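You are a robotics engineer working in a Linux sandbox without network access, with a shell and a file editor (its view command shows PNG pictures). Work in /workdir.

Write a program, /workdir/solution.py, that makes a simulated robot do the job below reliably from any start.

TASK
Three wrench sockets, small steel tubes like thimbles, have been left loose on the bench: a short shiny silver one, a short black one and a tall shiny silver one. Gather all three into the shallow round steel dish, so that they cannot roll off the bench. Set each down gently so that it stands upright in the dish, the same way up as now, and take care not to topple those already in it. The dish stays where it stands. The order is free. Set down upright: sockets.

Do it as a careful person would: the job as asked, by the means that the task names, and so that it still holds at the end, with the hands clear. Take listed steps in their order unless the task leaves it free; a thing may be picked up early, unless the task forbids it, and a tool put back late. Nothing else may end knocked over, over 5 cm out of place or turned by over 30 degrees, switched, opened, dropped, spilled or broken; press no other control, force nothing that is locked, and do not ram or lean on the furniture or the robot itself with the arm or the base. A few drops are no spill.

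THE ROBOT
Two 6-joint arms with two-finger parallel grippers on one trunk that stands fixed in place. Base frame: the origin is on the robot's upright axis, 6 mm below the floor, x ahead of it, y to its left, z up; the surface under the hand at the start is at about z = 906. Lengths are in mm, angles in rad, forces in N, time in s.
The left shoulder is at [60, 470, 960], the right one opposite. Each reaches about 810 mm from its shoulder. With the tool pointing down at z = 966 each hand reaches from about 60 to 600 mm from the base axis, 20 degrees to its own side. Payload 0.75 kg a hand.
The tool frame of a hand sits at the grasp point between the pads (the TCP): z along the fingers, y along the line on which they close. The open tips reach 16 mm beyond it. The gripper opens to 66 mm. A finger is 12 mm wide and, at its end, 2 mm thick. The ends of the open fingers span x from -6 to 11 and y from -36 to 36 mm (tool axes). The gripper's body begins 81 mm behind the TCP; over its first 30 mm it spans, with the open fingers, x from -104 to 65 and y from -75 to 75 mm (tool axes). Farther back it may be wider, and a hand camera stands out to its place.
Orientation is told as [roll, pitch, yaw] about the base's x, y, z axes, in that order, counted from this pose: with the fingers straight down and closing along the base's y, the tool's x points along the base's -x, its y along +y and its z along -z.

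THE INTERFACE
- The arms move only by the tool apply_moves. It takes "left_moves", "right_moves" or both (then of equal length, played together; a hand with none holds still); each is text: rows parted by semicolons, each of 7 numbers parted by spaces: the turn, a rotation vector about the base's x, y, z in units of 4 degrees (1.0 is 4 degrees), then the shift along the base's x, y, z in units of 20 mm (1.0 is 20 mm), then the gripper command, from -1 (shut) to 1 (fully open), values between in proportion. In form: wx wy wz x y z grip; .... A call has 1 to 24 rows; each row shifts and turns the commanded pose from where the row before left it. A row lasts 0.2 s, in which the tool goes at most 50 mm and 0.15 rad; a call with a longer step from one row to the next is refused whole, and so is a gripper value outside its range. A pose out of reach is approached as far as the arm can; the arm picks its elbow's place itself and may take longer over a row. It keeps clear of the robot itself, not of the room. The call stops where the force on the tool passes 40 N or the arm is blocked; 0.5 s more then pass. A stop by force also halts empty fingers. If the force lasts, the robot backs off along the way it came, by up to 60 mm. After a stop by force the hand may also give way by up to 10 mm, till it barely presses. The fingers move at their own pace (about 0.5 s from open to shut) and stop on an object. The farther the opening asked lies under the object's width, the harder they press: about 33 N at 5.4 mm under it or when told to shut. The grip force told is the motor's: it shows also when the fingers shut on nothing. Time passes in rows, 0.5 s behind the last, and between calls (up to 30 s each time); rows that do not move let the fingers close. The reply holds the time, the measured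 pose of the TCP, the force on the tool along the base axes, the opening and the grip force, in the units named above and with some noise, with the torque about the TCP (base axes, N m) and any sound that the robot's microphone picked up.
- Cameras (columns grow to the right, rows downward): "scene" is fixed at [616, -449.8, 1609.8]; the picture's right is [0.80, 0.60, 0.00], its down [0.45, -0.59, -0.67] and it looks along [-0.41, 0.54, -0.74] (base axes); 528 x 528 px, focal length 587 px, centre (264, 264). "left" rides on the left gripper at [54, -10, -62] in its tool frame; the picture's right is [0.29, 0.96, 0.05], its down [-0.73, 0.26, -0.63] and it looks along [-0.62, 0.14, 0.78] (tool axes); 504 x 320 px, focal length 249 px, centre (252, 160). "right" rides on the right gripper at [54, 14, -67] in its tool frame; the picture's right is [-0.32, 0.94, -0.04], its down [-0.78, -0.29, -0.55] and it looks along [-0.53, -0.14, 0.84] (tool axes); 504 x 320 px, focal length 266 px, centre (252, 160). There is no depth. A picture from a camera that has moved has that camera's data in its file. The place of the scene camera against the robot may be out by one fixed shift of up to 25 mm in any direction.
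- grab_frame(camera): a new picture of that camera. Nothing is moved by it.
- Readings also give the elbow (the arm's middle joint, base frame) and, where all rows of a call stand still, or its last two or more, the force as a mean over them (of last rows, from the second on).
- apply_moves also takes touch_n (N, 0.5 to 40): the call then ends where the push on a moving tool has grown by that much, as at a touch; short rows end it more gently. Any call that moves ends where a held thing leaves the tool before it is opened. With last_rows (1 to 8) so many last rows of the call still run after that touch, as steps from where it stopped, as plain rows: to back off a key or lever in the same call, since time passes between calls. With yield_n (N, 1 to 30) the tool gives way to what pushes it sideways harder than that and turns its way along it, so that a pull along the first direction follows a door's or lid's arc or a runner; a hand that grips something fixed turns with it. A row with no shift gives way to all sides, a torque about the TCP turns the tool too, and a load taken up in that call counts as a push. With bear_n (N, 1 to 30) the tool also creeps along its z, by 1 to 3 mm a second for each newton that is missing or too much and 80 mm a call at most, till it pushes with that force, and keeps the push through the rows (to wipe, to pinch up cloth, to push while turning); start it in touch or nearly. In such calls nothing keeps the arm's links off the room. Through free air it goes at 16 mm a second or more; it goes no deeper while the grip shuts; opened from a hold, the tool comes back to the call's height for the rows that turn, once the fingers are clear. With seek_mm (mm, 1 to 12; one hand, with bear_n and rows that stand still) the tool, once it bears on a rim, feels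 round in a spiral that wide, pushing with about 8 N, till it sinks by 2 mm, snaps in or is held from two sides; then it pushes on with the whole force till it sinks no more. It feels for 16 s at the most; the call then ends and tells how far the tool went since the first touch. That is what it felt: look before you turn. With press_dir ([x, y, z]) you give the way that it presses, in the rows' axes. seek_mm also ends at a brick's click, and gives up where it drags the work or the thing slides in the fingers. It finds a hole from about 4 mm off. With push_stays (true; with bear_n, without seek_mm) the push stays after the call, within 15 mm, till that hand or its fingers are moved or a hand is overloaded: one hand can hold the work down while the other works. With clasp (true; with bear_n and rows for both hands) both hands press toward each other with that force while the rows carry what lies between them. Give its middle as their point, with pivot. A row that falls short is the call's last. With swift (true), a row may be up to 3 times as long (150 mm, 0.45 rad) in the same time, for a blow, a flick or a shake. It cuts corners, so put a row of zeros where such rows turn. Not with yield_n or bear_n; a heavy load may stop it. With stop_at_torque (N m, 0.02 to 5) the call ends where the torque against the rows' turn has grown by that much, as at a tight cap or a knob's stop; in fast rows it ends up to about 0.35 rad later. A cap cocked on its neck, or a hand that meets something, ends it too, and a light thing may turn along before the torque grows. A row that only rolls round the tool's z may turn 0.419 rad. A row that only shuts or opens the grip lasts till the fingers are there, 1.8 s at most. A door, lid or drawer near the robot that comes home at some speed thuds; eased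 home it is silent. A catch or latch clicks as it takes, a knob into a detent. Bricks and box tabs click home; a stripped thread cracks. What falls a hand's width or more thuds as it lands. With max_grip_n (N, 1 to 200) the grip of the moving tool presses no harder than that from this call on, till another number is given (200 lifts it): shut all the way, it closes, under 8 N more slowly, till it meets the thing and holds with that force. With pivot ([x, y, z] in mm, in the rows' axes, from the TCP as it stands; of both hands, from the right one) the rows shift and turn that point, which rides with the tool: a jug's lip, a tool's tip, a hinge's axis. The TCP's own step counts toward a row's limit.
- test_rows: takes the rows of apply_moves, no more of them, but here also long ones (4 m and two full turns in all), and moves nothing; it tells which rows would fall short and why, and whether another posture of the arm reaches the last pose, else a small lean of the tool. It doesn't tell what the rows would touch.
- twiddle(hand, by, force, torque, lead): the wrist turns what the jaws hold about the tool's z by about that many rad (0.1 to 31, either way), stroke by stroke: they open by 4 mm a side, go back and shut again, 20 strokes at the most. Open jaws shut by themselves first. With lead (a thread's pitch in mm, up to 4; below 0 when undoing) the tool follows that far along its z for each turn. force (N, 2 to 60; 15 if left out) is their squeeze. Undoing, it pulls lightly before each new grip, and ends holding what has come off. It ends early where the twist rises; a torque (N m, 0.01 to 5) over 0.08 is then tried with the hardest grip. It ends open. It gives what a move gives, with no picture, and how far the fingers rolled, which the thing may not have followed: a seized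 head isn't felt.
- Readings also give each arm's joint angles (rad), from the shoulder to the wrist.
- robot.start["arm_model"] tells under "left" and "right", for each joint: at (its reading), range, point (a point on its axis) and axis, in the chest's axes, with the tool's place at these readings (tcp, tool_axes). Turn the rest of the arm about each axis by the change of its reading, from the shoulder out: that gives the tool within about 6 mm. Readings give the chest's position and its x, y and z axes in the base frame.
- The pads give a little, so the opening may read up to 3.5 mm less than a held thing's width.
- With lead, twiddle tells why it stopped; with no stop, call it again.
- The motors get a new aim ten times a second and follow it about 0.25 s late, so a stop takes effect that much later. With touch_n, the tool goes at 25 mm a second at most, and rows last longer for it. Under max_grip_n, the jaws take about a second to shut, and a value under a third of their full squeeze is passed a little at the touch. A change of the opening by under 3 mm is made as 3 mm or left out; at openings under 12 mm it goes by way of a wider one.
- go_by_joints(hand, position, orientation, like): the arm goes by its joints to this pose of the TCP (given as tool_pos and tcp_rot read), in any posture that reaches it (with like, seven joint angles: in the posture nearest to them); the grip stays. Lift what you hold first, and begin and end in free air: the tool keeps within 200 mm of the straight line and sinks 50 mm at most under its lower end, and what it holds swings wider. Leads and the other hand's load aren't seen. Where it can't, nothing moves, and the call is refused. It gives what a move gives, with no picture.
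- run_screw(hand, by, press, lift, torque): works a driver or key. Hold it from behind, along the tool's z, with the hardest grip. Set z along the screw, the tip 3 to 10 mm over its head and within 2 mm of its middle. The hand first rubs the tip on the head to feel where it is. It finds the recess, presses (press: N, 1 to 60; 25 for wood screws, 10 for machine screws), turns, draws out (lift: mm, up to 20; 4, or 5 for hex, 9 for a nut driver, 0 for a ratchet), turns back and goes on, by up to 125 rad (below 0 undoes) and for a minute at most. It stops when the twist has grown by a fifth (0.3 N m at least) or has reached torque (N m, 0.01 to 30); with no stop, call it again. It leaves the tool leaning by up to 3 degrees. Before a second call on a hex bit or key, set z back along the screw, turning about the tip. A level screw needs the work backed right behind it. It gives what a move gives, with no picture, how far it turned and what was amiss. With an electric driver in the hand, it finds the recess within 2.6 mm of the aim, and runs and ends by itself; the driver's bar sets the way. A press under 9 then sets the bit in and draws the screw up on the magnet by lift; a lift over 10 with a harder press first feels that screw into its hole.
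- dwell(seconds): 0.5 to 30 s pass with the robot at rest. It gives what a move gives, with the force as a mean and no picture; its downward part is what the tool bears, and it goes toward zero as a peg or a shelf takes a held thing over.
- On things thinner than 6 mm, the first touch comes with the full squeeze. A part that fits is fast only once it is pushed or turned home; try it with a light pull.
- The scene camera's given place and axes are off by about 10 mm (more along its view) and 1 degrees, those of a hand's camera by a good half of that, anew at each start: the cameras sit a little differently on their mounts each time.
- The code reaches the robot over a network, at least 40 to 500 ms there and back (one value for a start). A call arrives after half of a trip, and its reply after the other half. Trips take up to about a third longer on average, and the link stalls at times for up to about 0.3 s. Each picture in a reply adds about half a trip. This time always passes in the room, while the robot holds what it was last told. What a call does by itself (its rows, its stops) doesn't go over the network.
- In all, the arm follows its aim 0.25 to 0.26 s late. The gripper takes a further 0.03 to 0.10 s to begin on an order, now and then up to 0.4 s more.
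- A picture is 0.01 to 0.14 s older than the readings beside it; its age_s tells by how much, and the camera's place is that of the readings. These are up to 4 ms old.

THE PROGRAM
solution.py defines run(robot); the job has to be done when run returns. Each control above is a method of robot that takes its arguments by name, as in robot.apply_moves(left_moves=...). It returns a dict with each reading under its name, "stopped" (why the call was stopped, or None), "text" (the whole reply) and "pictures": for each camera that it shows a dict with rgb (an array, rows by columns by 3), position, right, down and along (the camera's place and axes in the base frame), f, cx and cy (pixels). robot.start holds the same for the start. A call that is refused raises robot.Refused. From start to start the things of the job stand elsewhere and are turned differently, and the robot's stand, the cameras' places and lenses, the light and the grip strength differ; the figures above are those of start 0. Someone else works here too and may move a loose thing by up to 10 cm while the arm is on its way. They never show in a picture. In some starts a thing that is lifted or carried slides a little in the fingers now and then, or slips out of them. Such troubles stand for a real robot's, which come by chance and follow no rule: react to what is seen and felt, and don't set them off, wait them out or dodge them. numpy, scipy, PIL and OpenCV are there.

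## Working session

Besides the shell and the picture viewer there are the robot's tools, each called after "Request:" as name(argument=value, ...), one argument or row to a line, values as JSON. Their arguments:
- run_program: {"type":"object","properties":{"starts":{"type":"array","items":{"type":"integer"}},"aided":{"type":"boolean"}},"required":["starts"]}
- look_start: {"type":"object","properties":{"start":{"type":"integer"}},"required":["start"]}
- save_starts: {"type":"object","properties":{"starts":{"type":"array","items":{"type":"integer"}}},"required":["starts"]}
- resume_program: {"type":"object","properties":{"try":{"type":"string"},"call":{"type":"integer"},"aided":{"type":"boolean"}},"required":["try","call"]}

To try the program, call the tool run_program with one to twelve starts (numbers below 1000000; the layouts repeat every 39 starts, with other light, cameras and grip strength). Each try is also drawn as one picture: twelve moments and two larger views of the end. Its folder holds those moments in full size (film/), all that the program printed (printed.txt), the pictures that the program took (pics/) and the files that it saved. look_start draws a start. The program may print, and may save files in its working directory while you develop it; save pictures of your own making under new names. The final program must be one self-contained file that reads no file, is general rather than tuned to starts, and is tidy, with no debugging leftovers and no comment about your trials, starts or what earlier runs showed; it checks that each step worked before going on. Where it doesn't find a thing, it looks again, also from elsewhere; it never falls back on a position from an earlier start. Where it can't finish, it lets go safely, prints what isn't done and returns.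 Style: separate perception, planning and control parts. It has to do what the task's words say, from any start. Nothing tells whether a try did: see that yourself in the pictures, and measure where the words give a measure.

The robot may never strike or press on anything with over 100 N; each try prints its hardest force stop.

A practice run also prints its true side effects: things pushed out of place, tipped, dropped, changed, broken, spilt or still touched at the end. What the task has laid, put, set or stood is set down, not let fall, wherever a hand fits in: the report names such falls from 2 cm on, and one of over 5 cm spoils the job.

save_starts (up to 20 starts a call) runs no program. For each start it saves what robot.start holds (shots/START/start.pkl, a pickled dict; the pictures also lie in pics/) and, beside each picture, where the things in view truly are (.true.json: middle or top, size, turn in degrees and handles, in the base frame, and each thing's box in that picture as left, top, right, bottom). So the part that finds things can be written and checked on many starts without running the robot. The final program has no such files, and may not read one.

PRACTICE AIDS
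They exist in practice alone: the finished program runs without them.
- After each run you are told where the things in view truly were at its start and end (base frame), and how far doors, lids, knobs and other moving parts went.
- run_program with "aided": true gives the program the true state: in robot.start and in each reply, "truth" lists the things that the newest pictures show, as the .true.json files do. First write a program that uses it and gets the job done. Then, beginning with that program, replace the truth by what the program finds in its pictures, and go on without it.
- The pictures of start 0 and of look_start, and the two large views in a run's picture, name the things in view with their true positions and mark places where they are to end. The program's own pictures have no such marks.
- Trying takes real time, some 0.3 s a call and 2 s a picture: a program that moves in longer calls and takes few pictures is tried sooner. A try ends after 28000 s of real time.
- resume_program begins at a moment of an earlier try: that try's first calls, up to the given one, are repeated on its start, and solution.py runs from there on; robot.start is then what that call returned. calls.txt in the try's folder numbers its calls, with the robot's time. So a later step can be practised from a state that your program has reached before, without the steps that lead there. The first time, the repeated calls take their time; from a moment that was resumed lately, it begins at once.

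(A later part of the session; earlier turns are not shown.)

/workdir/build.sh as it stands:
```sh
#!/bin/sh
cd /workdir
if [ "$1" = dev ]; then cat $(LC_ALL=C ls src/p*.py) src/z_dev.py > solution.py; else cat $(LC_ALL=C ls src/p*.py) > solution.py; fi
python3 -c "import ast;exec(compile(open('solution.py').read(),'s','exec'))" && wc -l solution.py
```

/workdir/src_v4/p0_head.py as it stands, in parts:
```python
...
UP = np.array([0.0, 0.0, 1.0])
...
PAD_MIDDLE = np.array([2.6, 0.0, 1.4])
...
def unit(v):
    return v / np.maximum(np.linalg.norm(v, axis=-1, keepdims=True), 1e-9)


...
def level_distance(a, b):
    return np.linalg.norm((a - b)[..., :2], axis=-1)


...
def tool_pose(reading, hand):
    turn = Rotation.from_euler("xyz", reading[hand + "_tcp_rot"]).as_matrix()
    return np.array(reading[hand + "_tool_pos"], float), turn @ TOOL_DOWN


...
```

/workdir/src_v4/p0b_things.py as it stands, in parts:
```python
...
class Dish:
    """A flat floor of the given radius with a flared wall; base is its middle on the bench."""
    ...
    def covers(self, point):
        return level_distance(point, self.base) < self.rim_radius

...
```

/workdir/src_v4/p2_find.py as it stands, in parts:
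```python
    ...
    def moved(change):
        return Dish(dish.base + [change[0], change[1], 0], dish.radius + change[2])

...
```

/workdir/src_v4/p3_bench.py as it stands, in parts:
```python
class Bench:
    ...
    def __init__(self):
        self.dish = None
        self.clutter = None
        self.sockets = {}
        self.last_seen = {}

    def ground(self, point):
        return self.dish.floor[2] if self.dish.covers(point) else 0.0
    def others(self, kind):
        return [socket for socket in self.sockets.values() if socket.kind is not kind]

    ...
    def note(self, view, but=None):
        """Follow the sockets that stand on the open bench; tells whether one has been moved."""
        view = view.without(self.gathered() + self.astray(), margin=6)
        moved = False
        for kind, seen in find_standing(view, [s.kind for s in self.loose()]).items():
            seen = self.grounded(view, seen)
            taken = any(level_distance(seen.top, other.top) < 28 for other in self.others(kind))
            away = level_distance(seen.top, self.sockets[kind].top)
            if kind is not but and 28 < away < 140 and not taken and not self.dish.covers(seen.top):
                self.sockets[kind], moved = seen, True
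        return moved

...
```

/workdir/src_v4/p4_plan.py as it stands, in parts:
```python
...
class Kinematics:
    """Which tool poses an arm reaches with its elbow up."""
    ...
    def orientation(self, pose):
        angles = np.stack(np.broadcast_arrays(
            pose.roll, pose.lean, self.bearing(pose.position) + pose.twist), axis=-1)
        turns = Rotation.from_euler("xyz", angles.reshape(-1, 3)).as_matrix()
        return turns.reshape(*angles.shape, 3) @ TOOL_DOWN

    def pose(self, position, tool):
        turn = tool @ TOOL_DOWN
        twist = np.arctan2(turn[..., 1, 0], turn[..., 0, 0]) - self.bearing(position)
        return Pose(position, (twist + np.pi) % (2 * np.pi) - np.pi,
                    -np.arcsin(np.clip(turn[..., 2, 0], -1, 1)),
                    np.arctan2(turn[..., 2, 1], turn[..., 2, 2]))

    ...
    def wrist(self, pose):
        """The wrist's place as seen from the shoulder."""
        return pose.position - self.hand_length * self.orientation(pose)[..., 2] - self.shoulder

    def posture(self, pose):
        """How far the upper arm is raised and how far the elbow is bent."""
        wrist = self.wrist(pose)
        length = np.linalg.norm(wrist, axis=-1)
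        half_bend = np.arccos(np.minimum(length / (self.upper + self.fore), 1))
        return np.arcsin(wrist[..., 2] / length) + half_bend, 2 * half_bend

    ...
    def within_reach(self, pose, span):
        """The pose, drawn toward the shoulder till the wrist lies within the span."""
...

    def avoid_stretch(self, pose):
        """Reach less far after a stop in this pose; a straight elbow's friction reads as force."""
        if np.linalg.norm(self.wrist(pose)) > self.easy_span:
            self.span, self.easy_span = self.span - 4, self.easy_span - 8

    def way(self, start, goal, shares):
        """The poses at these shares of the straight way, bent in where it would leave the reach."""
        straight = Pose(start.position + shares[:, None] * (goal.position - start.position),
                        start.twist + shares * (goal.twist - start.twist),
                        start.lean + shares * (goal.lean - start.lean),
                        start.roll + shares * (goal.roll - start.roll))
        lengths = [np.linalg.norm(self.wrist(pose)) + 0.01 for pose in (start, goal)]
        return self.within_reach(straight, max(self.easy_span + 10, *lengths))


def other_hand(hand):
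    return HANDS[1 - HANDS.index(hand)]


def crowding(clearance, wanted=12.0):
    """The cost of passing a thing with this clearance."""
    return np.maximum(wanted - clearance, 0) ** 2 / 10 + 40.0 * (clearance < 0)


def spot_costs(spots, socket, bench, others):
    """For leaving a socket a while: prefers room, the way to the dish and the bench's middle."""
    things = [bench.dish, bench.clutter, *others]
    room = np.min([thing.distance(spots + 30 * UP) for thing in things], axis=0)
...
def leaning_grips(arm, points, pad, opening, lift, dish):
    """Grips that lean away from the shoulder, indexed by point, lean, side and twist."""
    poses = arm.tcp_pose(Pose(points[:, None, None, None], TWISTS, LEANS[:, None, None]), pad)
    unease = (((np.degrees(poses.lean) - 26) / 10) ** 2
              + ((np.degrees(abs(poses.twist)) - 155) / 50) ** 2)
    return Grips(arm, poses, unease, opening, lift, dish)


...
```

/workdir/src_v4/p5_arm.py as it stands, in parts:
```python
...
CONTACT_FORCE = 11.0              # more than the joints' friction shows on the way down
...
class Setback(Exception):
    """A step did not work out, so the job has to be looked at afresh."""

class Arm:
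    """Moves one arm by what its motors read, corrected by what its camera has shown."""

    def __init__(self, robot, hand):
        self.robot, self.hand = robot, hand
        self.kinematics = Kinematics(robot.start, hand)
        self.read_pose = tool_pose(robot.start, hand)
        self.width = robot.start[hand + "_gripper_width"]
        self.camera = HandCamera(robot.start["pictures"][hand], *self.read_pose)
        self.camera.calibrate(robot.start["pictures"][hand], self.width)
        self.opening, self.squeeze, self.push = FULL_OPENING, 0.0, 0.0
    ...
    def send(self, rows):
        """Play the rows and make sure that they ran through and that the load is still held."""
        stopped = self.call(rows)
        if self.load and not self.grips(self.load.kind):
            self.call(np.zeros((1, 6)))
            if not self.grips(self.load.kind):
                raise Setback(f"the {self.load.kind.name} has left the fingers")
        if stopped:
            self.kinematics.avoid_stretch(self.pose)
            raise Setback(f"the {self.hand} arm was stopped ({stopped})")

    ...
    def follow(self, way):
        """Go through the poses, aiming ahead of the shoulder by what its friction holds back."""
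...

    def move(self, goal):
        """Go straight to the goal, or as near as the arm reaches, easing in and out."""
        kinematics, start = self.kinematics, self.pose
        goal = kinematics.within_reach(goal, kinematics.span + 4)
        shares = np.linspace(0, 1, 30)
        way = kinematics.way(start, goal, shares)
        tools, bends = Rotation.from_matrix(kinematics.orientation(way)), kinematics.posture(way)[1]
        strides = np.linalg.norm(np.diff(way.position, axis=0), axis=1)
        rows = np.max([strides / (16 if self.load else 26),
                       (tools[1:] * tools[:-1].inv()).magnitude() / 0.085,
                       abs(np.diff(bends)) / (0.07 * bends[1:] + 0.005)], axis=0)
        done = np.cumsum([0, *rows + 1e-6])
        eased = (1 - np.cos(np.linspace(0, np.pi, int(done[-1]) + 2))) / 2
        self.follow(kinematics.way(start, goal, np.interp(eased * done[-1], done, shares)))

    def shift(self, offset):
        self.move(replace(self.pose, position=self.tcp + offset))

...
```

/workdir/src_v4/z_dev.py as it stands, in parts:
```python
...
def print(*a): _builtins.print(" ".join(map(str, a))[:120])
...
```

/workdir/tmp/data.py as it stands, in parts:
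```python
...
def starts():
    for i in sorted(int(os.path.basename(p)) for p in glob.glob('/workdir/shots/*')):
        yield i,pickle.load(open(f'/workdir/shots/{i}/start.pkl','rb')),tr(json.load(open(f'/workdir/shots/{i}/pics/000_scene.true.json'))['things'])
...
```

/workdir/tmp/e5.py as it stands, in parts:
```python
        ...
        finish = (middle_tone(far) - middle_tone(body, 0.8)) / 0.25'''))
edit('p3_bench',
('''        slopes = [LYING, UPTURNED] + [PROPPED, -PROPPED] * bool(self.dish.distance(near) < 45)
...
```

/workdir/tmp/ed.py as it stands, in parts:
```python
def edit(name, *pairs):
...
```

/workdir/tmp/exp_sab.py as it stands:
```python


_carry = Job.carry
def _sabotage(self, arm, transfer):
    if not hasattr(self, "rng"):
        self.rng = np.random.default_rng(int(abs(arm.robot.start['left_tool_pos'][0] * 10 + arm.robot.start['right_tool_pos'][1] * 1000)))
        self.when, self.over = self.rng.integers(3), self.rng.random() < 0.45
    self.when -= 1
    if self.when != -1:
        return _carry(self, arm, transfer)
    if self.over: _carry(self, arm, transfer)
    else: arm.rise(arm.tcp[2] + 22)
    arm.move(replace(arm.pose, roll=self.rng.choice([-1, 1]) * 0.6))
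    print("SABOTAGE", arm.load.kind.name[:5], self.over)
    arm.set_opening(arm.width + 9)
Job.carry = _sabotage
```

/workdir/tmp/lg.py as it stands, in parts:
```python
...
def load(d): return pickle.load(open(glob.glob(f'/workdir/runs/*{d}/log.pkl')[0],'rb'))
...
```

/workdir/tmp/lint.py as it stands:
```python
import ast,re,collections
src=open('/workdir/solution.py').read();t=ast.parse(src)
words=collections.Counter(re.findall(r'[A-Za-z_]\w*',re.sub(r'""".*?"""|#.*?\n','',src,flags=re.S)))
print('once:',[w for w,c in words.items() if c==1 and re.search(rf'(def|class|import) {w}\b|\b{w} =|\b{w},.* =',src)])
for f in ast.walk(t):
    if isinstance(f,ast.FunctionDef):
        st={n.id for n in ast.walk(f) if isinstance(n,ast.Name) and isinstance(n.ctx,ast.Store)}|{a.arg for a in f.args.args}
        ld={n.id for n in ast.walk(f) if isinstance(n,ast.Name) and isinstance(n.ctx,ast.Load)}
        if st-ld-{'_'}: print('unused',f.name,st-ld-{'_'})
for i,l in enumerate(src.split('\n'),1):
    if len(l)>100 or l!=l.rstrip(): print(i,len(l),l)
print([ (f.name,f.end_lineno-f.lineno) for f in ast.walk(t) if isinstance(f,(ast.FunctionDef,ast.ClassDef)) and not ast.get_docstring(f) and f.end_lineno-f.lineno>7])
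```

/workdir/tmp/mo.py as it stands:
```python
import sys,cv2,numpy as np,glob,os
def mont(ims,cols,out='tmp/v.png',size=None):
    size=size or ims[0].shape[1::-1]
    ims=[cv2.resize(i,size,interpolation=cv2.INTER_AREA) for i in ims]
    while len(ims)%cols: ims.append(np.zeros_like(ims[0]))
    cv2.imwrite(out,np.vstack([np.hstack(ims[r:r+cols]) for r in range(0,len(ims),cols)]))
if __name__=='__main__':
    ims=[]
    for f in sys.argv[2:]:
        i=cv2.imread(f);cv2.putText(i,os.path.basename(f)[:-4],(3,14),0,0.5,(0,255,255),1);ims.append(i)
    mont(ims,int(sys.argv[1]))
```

```bash
cd /workdir/tmp && cat > st.py <<'E'
from lg import *
L=load('024_start164');print(L[93][3]['stopped']);K=Kinematics(L[0][3],'left');print(K.span,K.easy_span)
for n in (84,88,89,92,93,94,95,96,97,98):
    r=L[n][3];p,t=tool_pose(r,'left');ps=K.pose(p-903*UP,t);print(n,np.linalg.norm(K.wrist(ps)).round(1),np.degrees(ps.lean).round(),r['left_joint angles'][3],np.linalg.norm(r['left_ft_force']).round())
R=[]
for d in sorted(glob.glob('/workdir/runs/01[56]_*/log.pkl')+glob.glob('/workdir/runs/02[34]_*/log.pkl')):
    L=pickle.load(open(d,'rb'));m=0
    for name,st,kw,r in L:
        if name=='apply_moves' and 'refused' not in r:
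            h=[k for k in kw if 'moves' in k][0][:-6];f=np.linalg.norm(r[h+'_ft_force']);R.append((r[h+'_joint angles'][3],f));m=max(m,f)
    print(d.split('/')[3][9:],round(m),end='; ')
R=np.array(R);print()
for a in np.arange(R[:,0].min(),R[:,0].max(),0.1)[:8]:
    s=R[(R[:,0]>=a)&(R[:,0]<a+0.1),1]
    if len(s):print(round(a,2),len(s),np.percentile(s,[50,90,100]).round())
E
python3 st.py
```

```text
stopped in row 4 (left hand): the force on the tool passed its limit at 40 N (the readings are from after the stop); the commanded pose is now the measured one
582.9338820482742 560.5133481233406
84 572.8 39.0 0.859 5.0
88 578.1 38.0 0.803 12.0
89 580.3 39.0 0.782 11.0
92 586.5 39.0 0.703 11.0
93 584.3 40.0 0.731 35.0
94 587.1 39.0 0.696 11.0
95 587.1 40.0 0.696 29.0
96 584.6 40.0 0.726 34.0
97 583.0 40.0 0.747 33.0
98 579.3 40.0 0.792 38.0
78 33; 79 32; 80 34; 81 34; 82 30; 83 37; 84 31; 85 34; 86 35; 87 36; 88 35; 89 34; 129 36; 131 33; 133 28; 135 35; 90 33; 92 30; 94 28; 95 37; 96 35; 97 34; 156 33; 158 30; 436 34; 508 35; 91 33; 93 32; 157 33; 159 34; 160 36; 161 35; 162 30; 163 31; 164 38; 165 36; 
0.48 1 [33. 33. 33.]
0.58 17 [29. 35. 36.]
0.68 106 [26. 33. 37.]
0.78 354 [24. 32. 38.]
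0.88 557 [16. 31. 36.]
0.98 839 [10. 28. 35.]
1.08 797 [ 9. 24. 31.]
1.18 479 [ 8. 21. 27.]
```

```bash
cd /workdir/tmp && cat ed.py && cat > e40.py <<'E'
from ed import edit
edit('p3_bench',
("""        self.last_seen = {}
""","""        self.last_seen = {}
        self.leeway = 28.0
"""),
('''        """Follow the sockets that stand on the open bench; tells whether one has been moved."""
''','''        """Follow the sockets that stand on the open bench; tells whether one has been moved.

        The leeway grows with each move, in case it was only two cameras that disagreed.
        """
'''),
("""            if kind is not but and 28 < away < 140 and not taken and not self.dish.covers(seen.top):
                self.sockets[kind], moved = seen, True
""","""            if kind is not but and self.leeway < away < 140 and not taken:
                self.sockets[kind], moved = seen, True
                self.leeway += 5
"""),
("""            taken = any(level_distance(seen.top, other.top) < 28 for other in self.others(kind))
""","""            taken = self.dish.covers(seen.top) or any(
                level_distance(seen.top, other.top) < 28 for other in self.others(kind))
"""))
edit('p4_plan',
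('''    def avoid_stretch(self, pose):
        """Reach less far after a stop in this pose; a straight elbow's friction reads as force."""
        if np.linalg.norm(self.wrist(pose)) > self.easy_span:
            self.span, self.easy_span = self.span - 4, self.easy_span - 8
''','''    def stretched(self, pose):
        return np.linalg.norm(self.wrist(pose)) > 0.9 * (self.upper + self.fore)

    def shorten_reach(self):
        self.span, self.easy_span = self.span - 2, self.easy_span - 4
'''),
('''        return self.within_reach(straight, max(self.easy_span + 10, *lengths))
''','''        return self.within_reach(straight, max(self.easy_span + 10, *lengths))

    def steps(self, start, goal, stride):
        """A pose for each row of a move that eases in and out and slows where the elbow is straight."""
        goal = self.within_reach(goal, self.span + 4)
        shares = np.linspace(0, 1, 30)
        way = self.way(start, goal, shares)
        tools, bends = Rotation.from_matrix(self.orientation(way)), self.posture(way)[1]
        rows = np.max([np.linalg.norm(np.diff(way.position, axis=0), axis=1) / stride,
                       (tools[1:] * tools[:-1].inv()).magnitude() / 0.085,
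                       abs(np.diff(bends)) / (0.07 * bends[1:] + 0.005)], axis=0)
        done = np.cumsum([0, *rows + 1e-6])
        eased = (1 - np.cos(np.linspace(0, np.pi, int(done[-1]) + 2))) / 2
        return self.way(start, goal, np.interp(eased * done[-1], done, shares))
'''),
('"""A pose for each row of a move that eases in and out and slows where the elbow is straight."""','"""A pose for each row of a move that eases in and out, and slows as the arm stretches."""'))
s=open('/workdir/src/p5_arm.py').read()
a=s.index('    def move(self, goal):');b=s.index('    def shift(self, offset):')
s=s[:a]+'''    def move(self, goal):
        """Go straight to the goal, or as near as the arm reaches; reach less far after a stall."""
        for _ in range(5):
            try:
                self.follow(self.kinematics.steps(self.pose, goal, 16 if self.load else 26))
                return
            except Stall:
                self.kinematics.shorten_reach()
        raise Setback(f"the {self.hand} arm keeps stalling")

'''+s[b:]
open('/workdir/src/p5_arm.py','w').write(s)
edit('p5_arm',
('''        if stopped:
            self.kinematics.avoid_stretch(self.pose)
            raise Setback(''','''        if stopped and self.kinematics.stretched(self.pose) and self.push < CONTACT_FORCE + 4:
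            raise Stall(f"the {self.hand} arm has stalled")
        if stopped:
            raise Setback('''),
('''

class Arm:''','''

class Stall(Setback):
    """A move was stopped by the friction of a nearly straight elbow, which reads as force."""


class Arm:'''))
E
python3 e40.py && cd .. && ./build.sh dev && cd tmp && python3 lint.py | cut -c1-150
```

```text
def edit(name, *pairs):
    p='/workdir/src/'+name+'.py';s=open(p).read()
    for pair in pairs:
        if len(pair)==2:
            assert s.count(pair[0])>=1,(name,pair[0]);s=s.replace(*pair)
        else:
            a=s.index(pair[0]);b=s.index(pair[1],a+1) if pair[1] else len(s);s=s[:a]+pair[2]+s[b:]
    open(p,'w').write(s)
1920 solution.py
once: ['numpy', '__getitem__', 'pickle', '__getattr__', 'builtins']
1918 207         print(len(getattr(self.survey.robot, "log", [])), t.socket.kind.name[:5], t.hand[0], t.socket.middle[:2].round(), f(t.pick), f(t.plac
[('_Recorder', 19), ('__init__', 10), ('__init__', 13), ('__init__', 10), ('__init__', 11), ('__getattr__', 13), ('call', 11)]
```

```bash
cd /workdir && ./build.sh dev && cat tmp/exp_sab.py >> solution.py && cat >> solution.py <<'E'
_print, _count = print, [0]
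def print(*a):
    _count[0] += 1
    if _count[0] < 16 or str(a[0]).startswith("Not"): _print(*a)
E
rm -rf runs/00[1-6]_*/pics
```

```text
1920 solution.py
```

Request:
run_program(
  starts=[162,164,166,167,168,169,170,171],
  aided=true,
)

```text
start 162: the program ran to its end; ended at 439 s after 328 calls; force stops 0; side effects: none; picture: runs/025_start162/film.png
truly, at the start (base frame, mm): 21 mm socket middle [477.0, 210.0, 914.0], turned 3.0 degrees; parts dish middle [520.0, 46.0, 913.0], turned -79.0 degrees; 22 mm impact socket middle [470.0, -101.0, 914.0], turned -80.0 degrees; 24 mm deep socket middle [368.0, 186.0, 929.0], turned -111.0 degrees
truly, at the end (base frame, mm): 21 mm socket middle [529.0, 13.0, 918.0], turned 38.0 degrees; parts dish middle [520.0, 46.0, 913.0], turned -79.0 degrees; 22 mm impact socket middle [493.0, 61.0, 918.0], turned -68.0 degrees; 24 mm deep socket middle [551.0, 65.0, 933.0], turned -84.0 degrees; rubber mallet middle [586.0, -604.0, 924.0], turned -86.0 degrees
SABOTAGE short False
Looking again: the short silver socket has left the fingers.
42 short l [509. 192.] (-9 0 0) (88 0 0) lay
92 short l [523. 226.] (93 40 0) (69 -42 0) UP
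Looking again: the tall silver socket is not where it was.

start 164: the program ran to its end; ended at 349 s after 234 calls; force stops 2, the hardest at 40 N; side effects: none; picture: runs/025_start164/film.png
truly, at the start (base frame, mm): 21 mm socket middle [483.0, 193.0, 914.0], turned 66.0 degrees; parts dish middle [549.0, 79.0, 914.0], turned 177.0 degrees; 22 mm impact socket middle [436.0, -86.0, 914.0], turned 31.0 degrees; 24 mm deep socket middle [353.0, 31.0, 929.0], turned -11.0 degrees; radiator cap middle [676.0, 197.0, 904.0], turned -42.0 degrees
truly, at the end (base frame, mm): 21 mm socket middle [519.0, 88.0, 919.0], turned 59.0 degrees; parts dish middle [549.0, 79.0, 914.0], turned 177.0 degrees; 22 mm impact socket middle [558.0, 45.0, 919.0], turned 57.0 degrees; 24 mm deep socket middle [568.0, 107.0, 933.0], turned 76.0 degrees
truly, parts that move: vent button slides from 0 (shut) to 4 (open) mm: -0 at the start, -0 to -0 on the way, -0 at the end
SABOTAGE tall  False
Looking again: the tall silver socket has left the fingers.
145 tall  r [383.  11.] (-122 40 0) (-55 -42 0) UP

start 166: the program ran to its end; ended at 371 s after 325 calls; force stops 0; side effects: none; picture: runs/025_start166/film.png
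truly, at the start (base frame, mm): 21 mm socket middle [463.0, 241.0, 916.0], turned -58.0 degrees; parts dish middle [555.0, 102.0, 915.0], turned 166.0 degrees; 22 mm impact socket middle [579.0, -43.0, 916.0], turned 44.0 degrees; 24 mm deep socket middle [419.0, 82.0, 931.0], turned -77.0 degrees
truly, at the end (base frame, mm): 21 mm socket middle [565.0, 70.0, 920.0], turned -67.0 degrees; parts dish middle [555.0, 102.0, 915.0], turned 166.0 degrees; 22 mm impact socket middle [526.0, 110.0, 920.0], turned 60.0 degrees; 24 mm deep socket middle [574.0, 129.0, 935.0], turned -126.0 degrees
truly, parts that move: bulb test button slides from 0 (shut) to 4 (open) mm: -0 at the start, -0 to -0 on the way, -0 at the end
SABOTAGE tall  False
Looking again: the tall silver socket has left the fingers.
89 tall  r [456.  42.] (-101 28 23) (-109 30 0) lay
139 tall  r [420. -37.] (-113 40 0) (-80 -42 0) UP
Looking again: the black socket is not where it was.

start 167: the program ran to its end; ended at 352 s after 318 calls; force stops 0; side effects: none; picture: runs/025_start167/film.png
truly, at the start (base frame, mm): 21 mm socket middle [591.0, 160.0, 924.0], turned 97.0 degrees; parts dish middle [506.0, 53.0, 923.0], turned -109.0 degrees; 22 mm impact socket middle [474.0, -127.0, 924.0], turned 126.0 degrees; 24 mm deep socket middle [369.0, 82.0, 939.0], turned 170.0 degrees
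truly, at the end (base frame, mm): 21 mm socket middle [524.0, 24.0, 928.0], turned 100.0 degrees; parts dish middle [506.0, 53.0, 923.0], turned -109.0 degrees; 22 mm impact socket middle [475.0, 63.0, 928.0], turned 149.0 degrees; 24 mm deep socket middle [531.0, 77.0, 943.0], turned -168.0 degrees
truly, parts that move: vent button slides from 0 (shut) to 4 (open) mm: -0 at the start, -0 to -0 on the way, -0 at the end; bulb test button slides from 0 (shut) to 4 (open) mm: -0 at the start, -0 to -0 on the way, -0 at the end
SABOTAGE short False
Looking again: the short silver socket has left the fingers.
42 short l [593. 178.] (-144 30 0) (-114 30 0) lay
90 short l [426. 196.] (66 40 0) (65 -42 0) UP

start 168: the program ran to its end; ended at 357 s after 259 calls; force stops 0; side effects: none; picture: runs/025_start168/film.png
truly, at the start (base frame, mm): 21 mm socket middle [474.0, 175.0, 926.0], turned -7.0 degrees; parts dish middle [390.0, -6.0, 924.0], turned 59.0 degrees; 22 mm impact socket middle [538.0, -140.0, 926.0], turned 146.0 degrees; 24 mm deep socket middle [416.0, 139.0, 940.0], turned -94.0 degrees; shop sponge middle [477.0, 915.0, 926.0]; tool battery middle [648.0, -142.0, 940.0], turned -88.0 degrees
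truly, at the end (base frame, mm): 21 mm socket middle [362.0, 8.0, 930.0], turned -39.0 degrees; parts dish middle [390.0, -7.0, 924.0], turned 59.0 degrees; 22 mm impact socket middle [418.0, 10.0, 930.0], turned 140.0 degrees; 24 mm deep socket middle [390.0, -41.0, 944.0], turned -115.0 degrees; rubber mallet middle [525.0, -665.0, 936.0], turned -90.0 degrees; tool battery middle [669.0, -305.0, 940.0], turned -134.0 degrees
truly, parts that move: vent button slides from 0 (shut) to 4 (open) mm: -0 at the start, -0 to -0 on the way, -0 at the end
Looking again: the black socket is not where it was.
SABOTAGE short False
Looking again: the short silver socket has left the fingers.
169 short l [474. 235.] (129 40 0) (129 -42 0) UP

start 169: the program ran to its end; ended at 532 s after 389 calls; force stops 0; side effects: none; picture: runs/025_start169/film.png
truly, at the start (base frame, mm): 21 mm socket middle [397.0, 286.0, 915.0], turned 173.0 degrees; parts dish middle [502.0, 64.0, 913.0], turned -176.0 degrees; 22 mm impact socket middle [448.0, -122.0, 915.0], turned -168.0 degrees; 24 mm deep socket middle [345.0, 194.0, 929.0], turned 43.0 degrees; tail lamp bulb middle [708.0, 340.0, 922.0], turned -46.0 degrees; tail lamp bulb middle [742.0, 379.0, 922.0], turned -48.0 degrees; radiator cap middle [704.0, 135.0, 904.0], turned -70.0 degrees; tool battery middle [694.0, -53.0, 929.0], turned -109.0 degrees; tool battery middle [660.0, -201.0, 929.0], turned -100.0 degrees
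truly, at the end (base frame, mm): 21 mm socket middle [534.0, 56.0, 919.0], turned -166.0 degrees; parts dish middle [502.0, 64.0, 913.0], turned -176.0 degrees; 22 mm impact socket middle [496.0, 94.0, 919.0], turned -146.0 degrees; 24 mm deep socket middle [484.0, 44.0, 933.0], turned 44.0 degrees
truly, parts that move: vent button slides from 0 (shut) to 4 (open) mm: -0 at the start, -0 to -0 on the way, -0 at the end; bulb test button slides from 0 (shut) to 4 (open) mm: -0 at the start, -0 to -0 on the way, -0 at the end
Looking again: the short silver socket has left the fingers.
42 short l [450. 193.] (-34 10 0) (91 10 0) lay
SABOTAGE short False
Looking again: the short silver socket has left the fingers.
84 short l [502. 196.] (92 40 0) (-5 -42 0) lay
Looking again: the short silver socket has left the fingers.
119 short l [503. 188.] (92 40 0) (-5 -42 0) lay
181 short r [397. -16.] (-115 40 0) (-73 -42 0) UP
Looking again: the short silver socket has left the fingers.

start 170: the program ran to its end; ended at 299 s after 267 calls; force stops 0; side effects: none; picture: runs/025_start170/film.png
truly, at the start (base frame, mm): 21 mm socket middle [402.0, 169.0, 917.0], turned -24.0 degrees; parts dish middle [526.0, 152.0, 916.0], turned -75.0 degrees; 22 mm impact socket middle [452.0, -106.0, 917.0], turned 158.0 degrees; 24 mm deep socket middle [313.0, 52.0, 931.0], turned -86.0 degrees; radiator cap middle [658.0, 100.0, 906.0], turned -76.0 degrees; tool battery middle [664.0, -48.0, 931.0], turned -70.0 degrees
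truly, at the end (base frame, mm): 21 mm socket middle [544.0, 122.0, 921.0], turned -18.0 degrees; parts dish middle [526.0, 152.0, 916.0], turned -75.0 degrees; 22 mm impact socket middle [495.0, 152.0, 921.0], turned -24.0 degrees; 24 mm deep socket middle [552.0, 173.0, 936.0], turned -58.0 degrees
truly, parts that move: bulb test button slides from 0 (shut) to 4 (open) mm: -0 at the start, -0 to -0 on the way, -0 at the end; spark button slides from 0 (shut) to 4 (open) mm: -0 at the start, -0 to -0 on the way, -0 at the end; blast button slides from 0 (shut) to 4 (open) mm: -0 at the start, -0 to -0 on the way, -0 at the end
SABOTAGE black False
Looking again: the black socket has left the fingers.
49 black r [ 466. -204.] (122 40 0) (95 -42 0) UP

start 171: the program ran to its end; ended at 378 s after 313 calls; force stops 0; side effects: none; picture: runs/025_start171/film.png
truly, at the start (base frame, mm): 21 mm socket middle [512.0, 155.0, 920.0], turned 145.0 degrees; parts dish middle [545.0, -109.0, 918.0], turned -12.0 degrees; 22 mm impact socket middle [517.0, -241.0, 920.0], turned 76.0 degrees; 24 mm deep socket middle [455.0, 89.0, 935.0], turned 6.0 degrees; tool battery middle [643.0, -341.0, 935.0], turned -102.0 degrees; tool battery middle [695.0, -219.0, 935.0], turned -96.0 degrees
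truly, at the end (base frame, mm): 21 mm socket middle [516.0, -116.0, 924.0], turned 132.0 degrees; parts dish middle [546.0, -109.0, 918.0], turned -12.0 degrees; 22 mm impact socket middle [567.0, -76.0, 924.0], turned 83.0 degrees; 24 mm deep socket middle [571.0, -130.0, 939.0], turned 127.0 degrees; tool battery middle [643.0, -341.0, 935.0], turned -102.0 degrees
truly, parts that move: vent button slides from 0 (shut) to 4 (open) mm: -0 at the start, -0 to -0 on the way, -0 at the end; bulb test button slides from 0 (shut) to 4 (open) mm: -0 at the start, -0 to -0 on the way, -0 at the end
Looking again: the tall silver socket has left the fingers.
92 tall  l [517.  84.] (-134 30 0) (-109 30 0) lay
143 tall  l [425. 144.] (66 39 -13) (66 -42 0) UP
```

```bash
cd /workdir && ./build.sh && cp -r src src_v5 && cd tmp && python3 lint.py | cut -c1-200; grep -n "pickle\|open(\|truth\|SABOT" ../solution.py
```

```text
1875 solution.py
once: ['numpy', '__getitem__']
[('__init__', 10), ('__init__', 13), ('__init__', 10), ('__init__', 11)]
```

Request:
run_program(
  starts=[203,204,205,206,207,208,211,212,213,214],
  aided=false,
)

```text
start 203: the program ran to its end; ended at 212 s after 156 calls; force stops 0; side effects: none; picture: runs/026_start203/film.png
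truly, at the start (base frame, mm): 21 mm socket middle [483.0, 193.0, 914.0], turned 66.0 degrees; parts dish middle [549.0, 79.0, 914.0], turned 177.0 degrees; 22 mm impact socket middle [436.0, -86.0, 914.0], turned 31.0 degrees; 24 mm deep socket middle [353.0, 31.0, 929.0], turned -11.0 degrees; radiator cap middle [676.0, 197.0, 904.0], turned -42.0 degrees
truly, at the end (base frame, mm): 21 mm socket middle [519.0, 88.0, 919.0], turned 60.0 degrees; parts dish middle [549.0, 79.0, 914.0], turned 177.0 degrees; 22 mm impact socket middle [558.0, 45.0, 919.0], turned 56.0 degrees; 24 mm deep socket middle [576.0, 101.0, 933.0], turned 0.0 degrees; rubber mallet middle [633.0, -470.0, 926.0], turned -133.0 degrees

start 204: the program ran to its end; ended at 174 s after 151 calls; force stops 0; side effects: none; picture: runs/026_start204/film.png
truly, at the start (base frame, mm): 21 mm socket middle [509.0, 165.0, 914.0], turned -122.0 degrees; parts dish middle [501.0, 46.0, 913.0], turned -62.0 degrees; 22 mm impact socket middle [403.0, -215.0, 914.0], turned 8.0 degrees; 24 mm deep socket middle [348.0, 62.0, 929.0], turned -176.0 degrees; tool battery middle [646.0, -264.0, 929.0], turned -72.0 degrees
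truly, at the end (base frame, mm): 21 mm socket middle [487.0, 71.0, 918.0], turned -123.0 degrees; parts dish middle [500.0, 44.0, 913.0], turned -62.0 degrees; 22 mm impact socket middle [487.0, 17.0, 918.0], turned 24.0 degrees; 24 mm deep socket middle [536.0, 45.0, 933.0], turned -142.0 degrees
Looking again: the tall silver socket is not where it was.

start 205: the program ran to its end; ended at 415 s after 244 calls; force stops 0; side effects: none; picture: runs/026_start205/film.png
truly, at the start (base frame, mm): 21 mm socket middle [463.0, 241.0, 916.0], turned -58.0 degrees; parts dish middle [555.0, 102.0, 915.0], turned 166.0 degrees; 22 mm impact socket middle [579.0, -43.0, 916.0], turned 44.0 degrees; 24 mm deep socket middle [419.0, 82.0, 931.0], turned -77.0 degrees
truly, at the end (base frame, mm): 21 mm socket middle [571.0, 73.0, 920.0], turned 48.0 degrees; parts dish middle [555.0, 102.0, 915.0], turned 166.0 degrees; 22 mm impact socket middle [596.0, -27.0, 916.0], turned 4.0 degrees; 24 mm deep socket middle [573.0, 129.0, 935.0], turned -57.0 degrees
truly, parts that move: vent button slides from 0 (shut) to 4 (open) mm: -0 at the start, -0 to -0 on the way, -0 at the end; bulb test button slides from 0 (shut) to 4 (open) mm: -0 at the start, -0 to -0 on the way, -0 at the end
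Looking again: the short silver socket has left the fingers.
Looking again: the black socket has left the fingers.
Not done: the black socket does not stand in the dish.

start 206: the program ran to its end; ended at 217 s after 191 calls; force stops 0; side effects: none; picture: runs/026_start206/film.png
truly, at the start (base frame, mm): 21 mm socket middle [591.0, 160.0, 924.0], turned 97.0 degrees; parts dish middle [506.0, 54.0, 923.0], turned -109.0 degrees; 22 mm impact socket middle [474.0, -127.0, 924.0], turned 126.0 degrees; 24 mm deep socket middle [369.0, 82.0, 939.0], turned 170.0 degrees
truly, at the end (base frame, mm): 21 mm socket middle [526.0, 24.0, 928.0], turned 96.0 degrees; parts dish middle [506.0, 54.0, 923.0], turned -109.0 degrees; 22 mm impact socket middle [476.0, 62.0, 928.0], turned 145.0 degrees; 24 mm deep socket middle [525.0, 80.0, 943.0], turned -168.0 degrees; rubber mallet middle [551.0, -596.0, 934.0], turned -123.0 degrees

start 207: the program ran to its end; ended at 592 s after 376 calls; force stops 0; side effects: none; picture: runs/026_start207/film.png
truly, at the start (base frame, mm): 21 mm socket middle [474.0, 175.0, 926.0], turned -7.0 degrees; parts dish middle [390.0, -6.0, 924.0], turned 59.0 degrees; 22 mm impact socket middle [538.0, -140.0, 926.0], turned 146.0 degrees; 24 mm deep socket middle [416.0, 139.0, 940.0], turned -94.0 degrees; tool battery middle [648.0, -142.0, 940.0], turned -88.0 degrees
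truly, at the end (base frame, mm): 21 mm socket middle [390.0, -40.0, 930.0], turned -8.0 degrees; parts dish middle [390.0, -7.0, 924.0], turned 59.0 degrees; 22 mm impact socket middle [413.0, 16.0, 930.0], turned -164.0 degrees; 24 mm deep socket middle [362.0, 1.0, 944.0], turned -108.0 degrees
Looking again: the black socket has left the fingers.
Looking again: the right hand does not get down to its aim.
Looking again: the right hand does not get down to its aim.
Looking again: the right hand does not get down to its aim.
Looking again: the right hand does not get down to its aim.
Looking again: the black socket is not where it was.

start 208: the program ran to its end; ended at 250 s after 176 calls; force stops 0; side effects: none; picture: runs/026_start208/film.png
truly, at the start (base frame, mm): 21 mm socket middle [397.0, 286.0, 915.0], turned 173.0 degrees; parts dish middle [502.0, 65.0, 913.0], turned -176.0 degrees; 22 mm impact socket middle [448.0, -122.0, 915.0], turned -168.0 degrees; 24 mm deep socket middle [345.0, 194.0, 929.0], turned 43.0 degrees; rubber mallet middle [570.0, -549.0, 924.0], turned -101.0 degrees; tail lamp bulb middle [708.0, 340.0, 922.0], turned -46.0 degrees; radiator cap middle [704.0, 135.0, 904.0], turned -70.0 degrees
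truly, at the end (base frame, mm): 21 mm socket middle [520.0, 35.0, 919.0], turned 169.0 degrees; parts dish middle [502.0, 64.0, 913.0], turned -176.0 degrees; 22 mm impact socket middle [473.0, 65.0, 919.0], turned -128.0 degrees; 24 mm deep socket middle [525.0, 86.0, 933.0], turned 49.0 degrees
truly, parts that move: bulb test button slides from 0 (shut) to 4 (open) mm: -0 at the start, -0 to -0 on the way, -0 at the end

start 211: the program ran to its end; ended at 170 s after 142 calls; force stops 0; side effects: none; picture: runs/026_start211/film.png
truly, at the start (base frame, mm): 21 mm socket middle [405.0, 124.0, 917.0], turned -100.0 degrees; parts dish middle [493.0, -77.0, 916.0], turned 81.0 degrees; 22 mm impact socket middle [560.0, -208.0, 917.0], turned 103.0 degrees; 24 mm deep socket middle [349.0, -80.0, 931.0], turned 175.0 degrees; tool battery middle [696.0, -146.0, 931.0], turned -93.0 degrees; tool battery middle [676.0, -297.0, 931.0], turned -110.0 degrees
truly, at the end (base frame, mm): 21 mm socket middle [513.0, -49.0, 921.0], turned -118.0 degrees; parts dish middle [493.0, -77.0, 916.0], turned 81.0 degrees; 22 mm impact socket middle [460.0, -76.0, 921.0], turned 100.0 degrees; 24 mm deep socket middle [509.0, -107.0, 936.0], turned 162.0 degrees
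truly, parts that move: vent button slides from 0 (shut) to 4 (open) mm: -0 at the start, -0 to -0 on the way, -0 at the end; bulb test button slides from 0 (shut) to 4 (open) mm: -0 at the start, -0 to -0 on the way, -0 at the end

start 212: the program ran to its end; ended at 163 s after 146 calls; force stops 0; side effects: none; picture: runs/026_start212/film.png
truly, at the start (base frame, mm): 21 mm socket middle [457.0, 112.0, 922.0], turned 61.0 degrees; parts dish middle [471.0, -49.0, 921.0], turned -165.0 degrees; 22 mm impact socket middle [580.0, -247.0, 922.0], turned 137.0 degrees; 24 mm deep socket middle [361.0, -19.0, 937.0], turned 26.0 degrees; tool battery middle [652.0, -125.0, 937.0], turned -53.0 degrees; radiator cap middle [683.0, 66.0, 912.0], turned -85.0 degrees
truly, at the end (base frame, mm): 21 mm socket middle [456.0, -25.0, 926.0], turned 59.0 degrees; parts dish middle [471.0, -49.0, 921.0], turned -165.0 degrees; 22 mm impact socket middle [503.0, -42.0, 927.0], turned 158.0 degrees; 24 mm deep socket middle [466.0, -81.0, 941.0], turned 10.0 degrees
truly, parts that move: vent button slides from 0 (shut) to 4 (open) mm: -0 at the start, -0 to -0 on the way, -0 at the end

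start 213: the program ran to its end; ended at 219 s after 145 calls; force stops 0; side effects: none; picture: runs/026_start213/film.png
truly, at the start (base frame, mm): 21 mm socket middle [411.0, 188.0, 910.0], turned 159.0 degrees; parts dish middle [511.0, 32.0, 910.0], turned 97.0 degrees; 22 mm impact socket middle [579.0, -159.0, 910.0], turned -142.0 degrees; 24 mm deep socket middle [337.0, -42.0, 925.0], turned 64.0 degrees
truly, at the end (base frame, mm): 21 mm socket middle [540.0, 13.0, 914.0], turned 144.0 degrees; parts dish middle [511.0, 32.0, 910.0], turned 97.0 degrees; 22 mm impact socket middle [482.0, 14.0, 914.0], turned -114.0 degrees; 24 mm deep socket middle [503.0, 63.0, 929.0], turned 86.0 degrees
truly, parts that move: vent button slides from 0 (shut) to 4 (open) mm: -0 at the start, -0 to -0 on the way, -0 at the end; cap tester pump turns from 0 (shut) to 32 (open) degrees: -0 at the start, -0 to -0 on the way, -0 at the end

start 214: the program ran to its end; ended at 174 s after 146 calls; force stops 0; side effects: none; picture: runs/026_start214/film.png
truly, at the start (base frame, mm): 21 mm socket middle [441.0, 250.0, 918.0], turned -80.0 degrees; parts dish middle [532.0, 51.0, 916.0], turned 73.0 degrees; 22 mm impact socket middle [448.0, -90.0, 918.0], turned -25.0 degrees; 24 mm deep socket middle [381.0, 214.0, 933.0], turned 131.0 degrees
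truly, at the end (base frame, mm): 21 mm socket middle [517.0, 75.0, 922.0], turned -80.0 degrees; parts dish middle [532.0, 51.0, 916.0], turned 73.0 degrees; 22 mm impact socket middle [566.0, 44.0, 922.0], turned 1.0 degrees; 24 mm deep socket middle [513.0, 27.0, 937.0], turned 123.0 degrees; rubber mallet middle [560.0, -586.0, 930.0], turned -90.0 degrees
```

View /workdir/runs/026_start205/film.png

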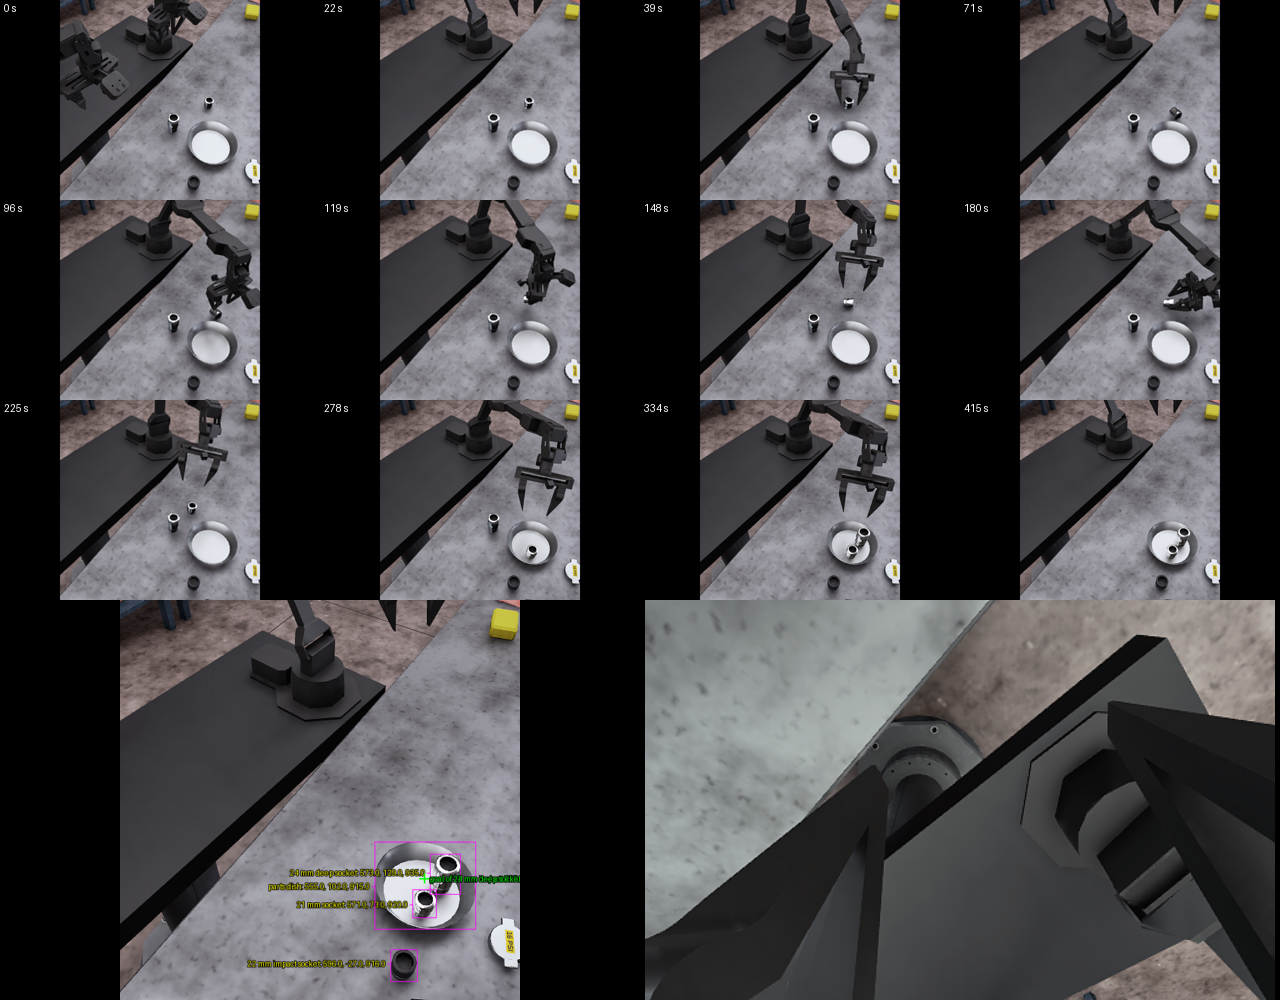

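```bash
cd /workdir && ls runs/026_start205 && ls runs/026_start205/pics/*.png | tail -40 | xargs -n1 basename | tr '\n' ' '; cat tmp/pp.py; cat tmp/data.py; tail -5 runs/026_start205/calls.txt | cut -c1-200; cat runs/026_start205/pics/$(ls runs/026_start205/pics | grep json | tail -1)
```

```text
calls.txt
film
film.png
pics
printed.txt
solution.py
117_left.png 120_left.png 126_left.png 129_left.png 130_scene.png 156_left.png 157_scene.png 159_left.png 161_left.png 163_left.png 165_left.png 169_left.png 172_left.png 174_left.png 175_scene.png 178_left.png 180_left.png 197_left.png 198_scene.png 200_left.png 202_left.png 204_left.png 206_left.png 211_left.png 213_left.png 216_left.png 217_scene.png 220_left.png 224_left.png 240_left.png 241_scene.png 247_right.png 249_right.png 251_right.png 254_right.png 258_right.png 261_right.png 271_left.png 274_right.png 276_right.png from data import *
ims=[]
for a in sys.argv[1:]:
    d,ns=a.split(':')
    for n in ns.split(','):
        f=sorted(glob.glob(f'/workdir/runs/{d}/pics/{int(n):03d}_*.png'))[-1];im=cv2.imread(f)
        if im.shape[0]>400: im=im[190:510,12:516].copy()
        cv2.putText(im,f'{d} {os.path.basename(f)}',(3,14),0,0.5,(0,255,255),1);ims.append(im)
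mont(ims,3,'v.png')
import pickle,glob,json,sys,os,time,numpy as np,cv2
sys.path.insert(0,'/workdir/tmp')
np.set_printoptions(linewidth=220,suppress=True,precision=2)
for f in sorted(glob.glob('/workdir/src/p*.py')): exec(compile(open(f).read(),f,'exec'))
from mo import mont
KK={'21':SHORT_SILVER,'22':BLACK,'24':TALL_SILVER}
def tr(things): 
    return {o['name'][:2]:o for o in things if 'socket' in o['name'] or o['name']=='parts dish'}
def starts():
    for i in sorted(int(os.path.basename(p)) for p in glob.glob('/workdir/shots/*')):
        yield i,pickle.load(open(f'/workdir/shots/{i}/start.pkl','rb')),tr(json.load(open(f'/workdir/shots/{i}/pics/000_scene.true.json'))['things'])
def show(v,tag=''):
    im=v.rgb[:,:,::-1].copy();im[np.isnan(v.tone),0]=120;cv2.putText(im,str(tag),(3,14),0,0.5,(0,255,255),1);return im
def dots(im,px,col=(0,0,255),r=1):
    for a in px.reshape(-1,2): cv2.circle(im,tuple(np.round(np.clip(a,-1e4,1e4)).astype(int)),r,col,-1)
def _keep_rgb(V):
    old=V.__init__
    def init(self,picture,*a): old(self,picture,*a);self.rgb=picture['rgb']
    V.__init__=init
_keep_rgb(View)
def picture(d,n):
    f=sorted(glob.glob(f'/workdir/runs/{d}/pics/{int(n):03d}_*.png'))[-1];j=json.load(open(f[:-3]+'json'))
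    return {**{k:np.array(x) if isinstance(x,list) else x for k,x in j.items()},'rgb':cv2.imread(f)[:,:,::-1]}
240 405.3 s apply_moves
241 405.8 s grab_frame
242 407.8 s apply_moves
243 408.4 s grab_frame
244 414.7 s apply_moves
{"position": [549.8, -50.9, 1097.0], "right": [-0.0369, -0.9975, -0.0601], "down": [-0.9952, 0.0422, -0.089], "along": [0.0913, 0.0566, -0.9943], "f": 277.8, "cx": 252.0, "cy": 160.0, "age_s": 0.042}
```

```bash
cd /workdir/tmp && cat > rc.py <<'E'
from data import *
i,st,T=next(starts());K=Kinematics(st,'right');print(K.upper,K.fore,K.hand_length,K.shoulder,st['arm_model']['right']['range'])
dish=Dish(np.array([555.,102,0]),57.)
for f in (0.962,0.975,0.985,0.995):
    K.span=f*(K.upper+K.fore)
    d=np.arange(640,760,2.);pts=K.shoulder*[1,1,0]+d[:,None]*unit(np.array([536,443,0.]))+22.7*UP
    g=leaning_grips(K,pts,PAD_MIDDLE,58,25,dish);print(f,d[g.usable.any(axis=(1,2,3))].max())
E
python3 rc.py; ls ../runs/026_start207/pics/*.png | xargs -n1 basename | tr '\n' ' ' | sed 's/.png//g'
```

```text
305.81741284629294 300.0743241265403 199.81744168115054 [  60.2 -469.9   57.1] [[-3.05433, 3.05433], [-1.81514, 1.22173], [0.0, 0.0], [0.03491, 3.10669], [-3.05433, 3.05433], [-1.8326, 2.19911], [-3.05433, 3.05433]]
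0.962 696.0
0.975 704.0
0.985 710.0
0.995 716.0
000_left 000_right 000_scene 004_scene 006_right 009_right 012_scene 015_left 017_left 019_left 023_left 026_left 028_left 031_left 032_scene 036_left 039_left 060_left 061_scene 071_right 073_right 075_right 077_right 082_right 084_right 088_right 089_scene 096_right 097_scene 099_right 101_right 104_scene 107_right 109_right 112_right 115_right 128_left 129_scene 131_scene 138_right 140_right 143_right 145_right 153_right 154_scene 156_scene 162_right 164_right 168_right 170_right 180_right 181_scene 183_scene 189_right 191_right 194_right 197_right 204_right 205_scene 207_scene 213_right 215_right 218_right 220_right 223_right 230_right 233_right 234_scene 255_right 257_right 259_scene 261_scene 267_right 269_right 272_right 274_right 277_right 282_right 285_right 286_scene 308_right 309_scene 315_right 318_right 321_right 322_scene 324_right 326_right 328_right 331_right 335_right 337_right 339_right 340_scene 343_right 346_right 365_right 366_scene 372_left 374_left 376_left 380_left 384_left 387_left 390_left 393_left 397_left 414_left 
```

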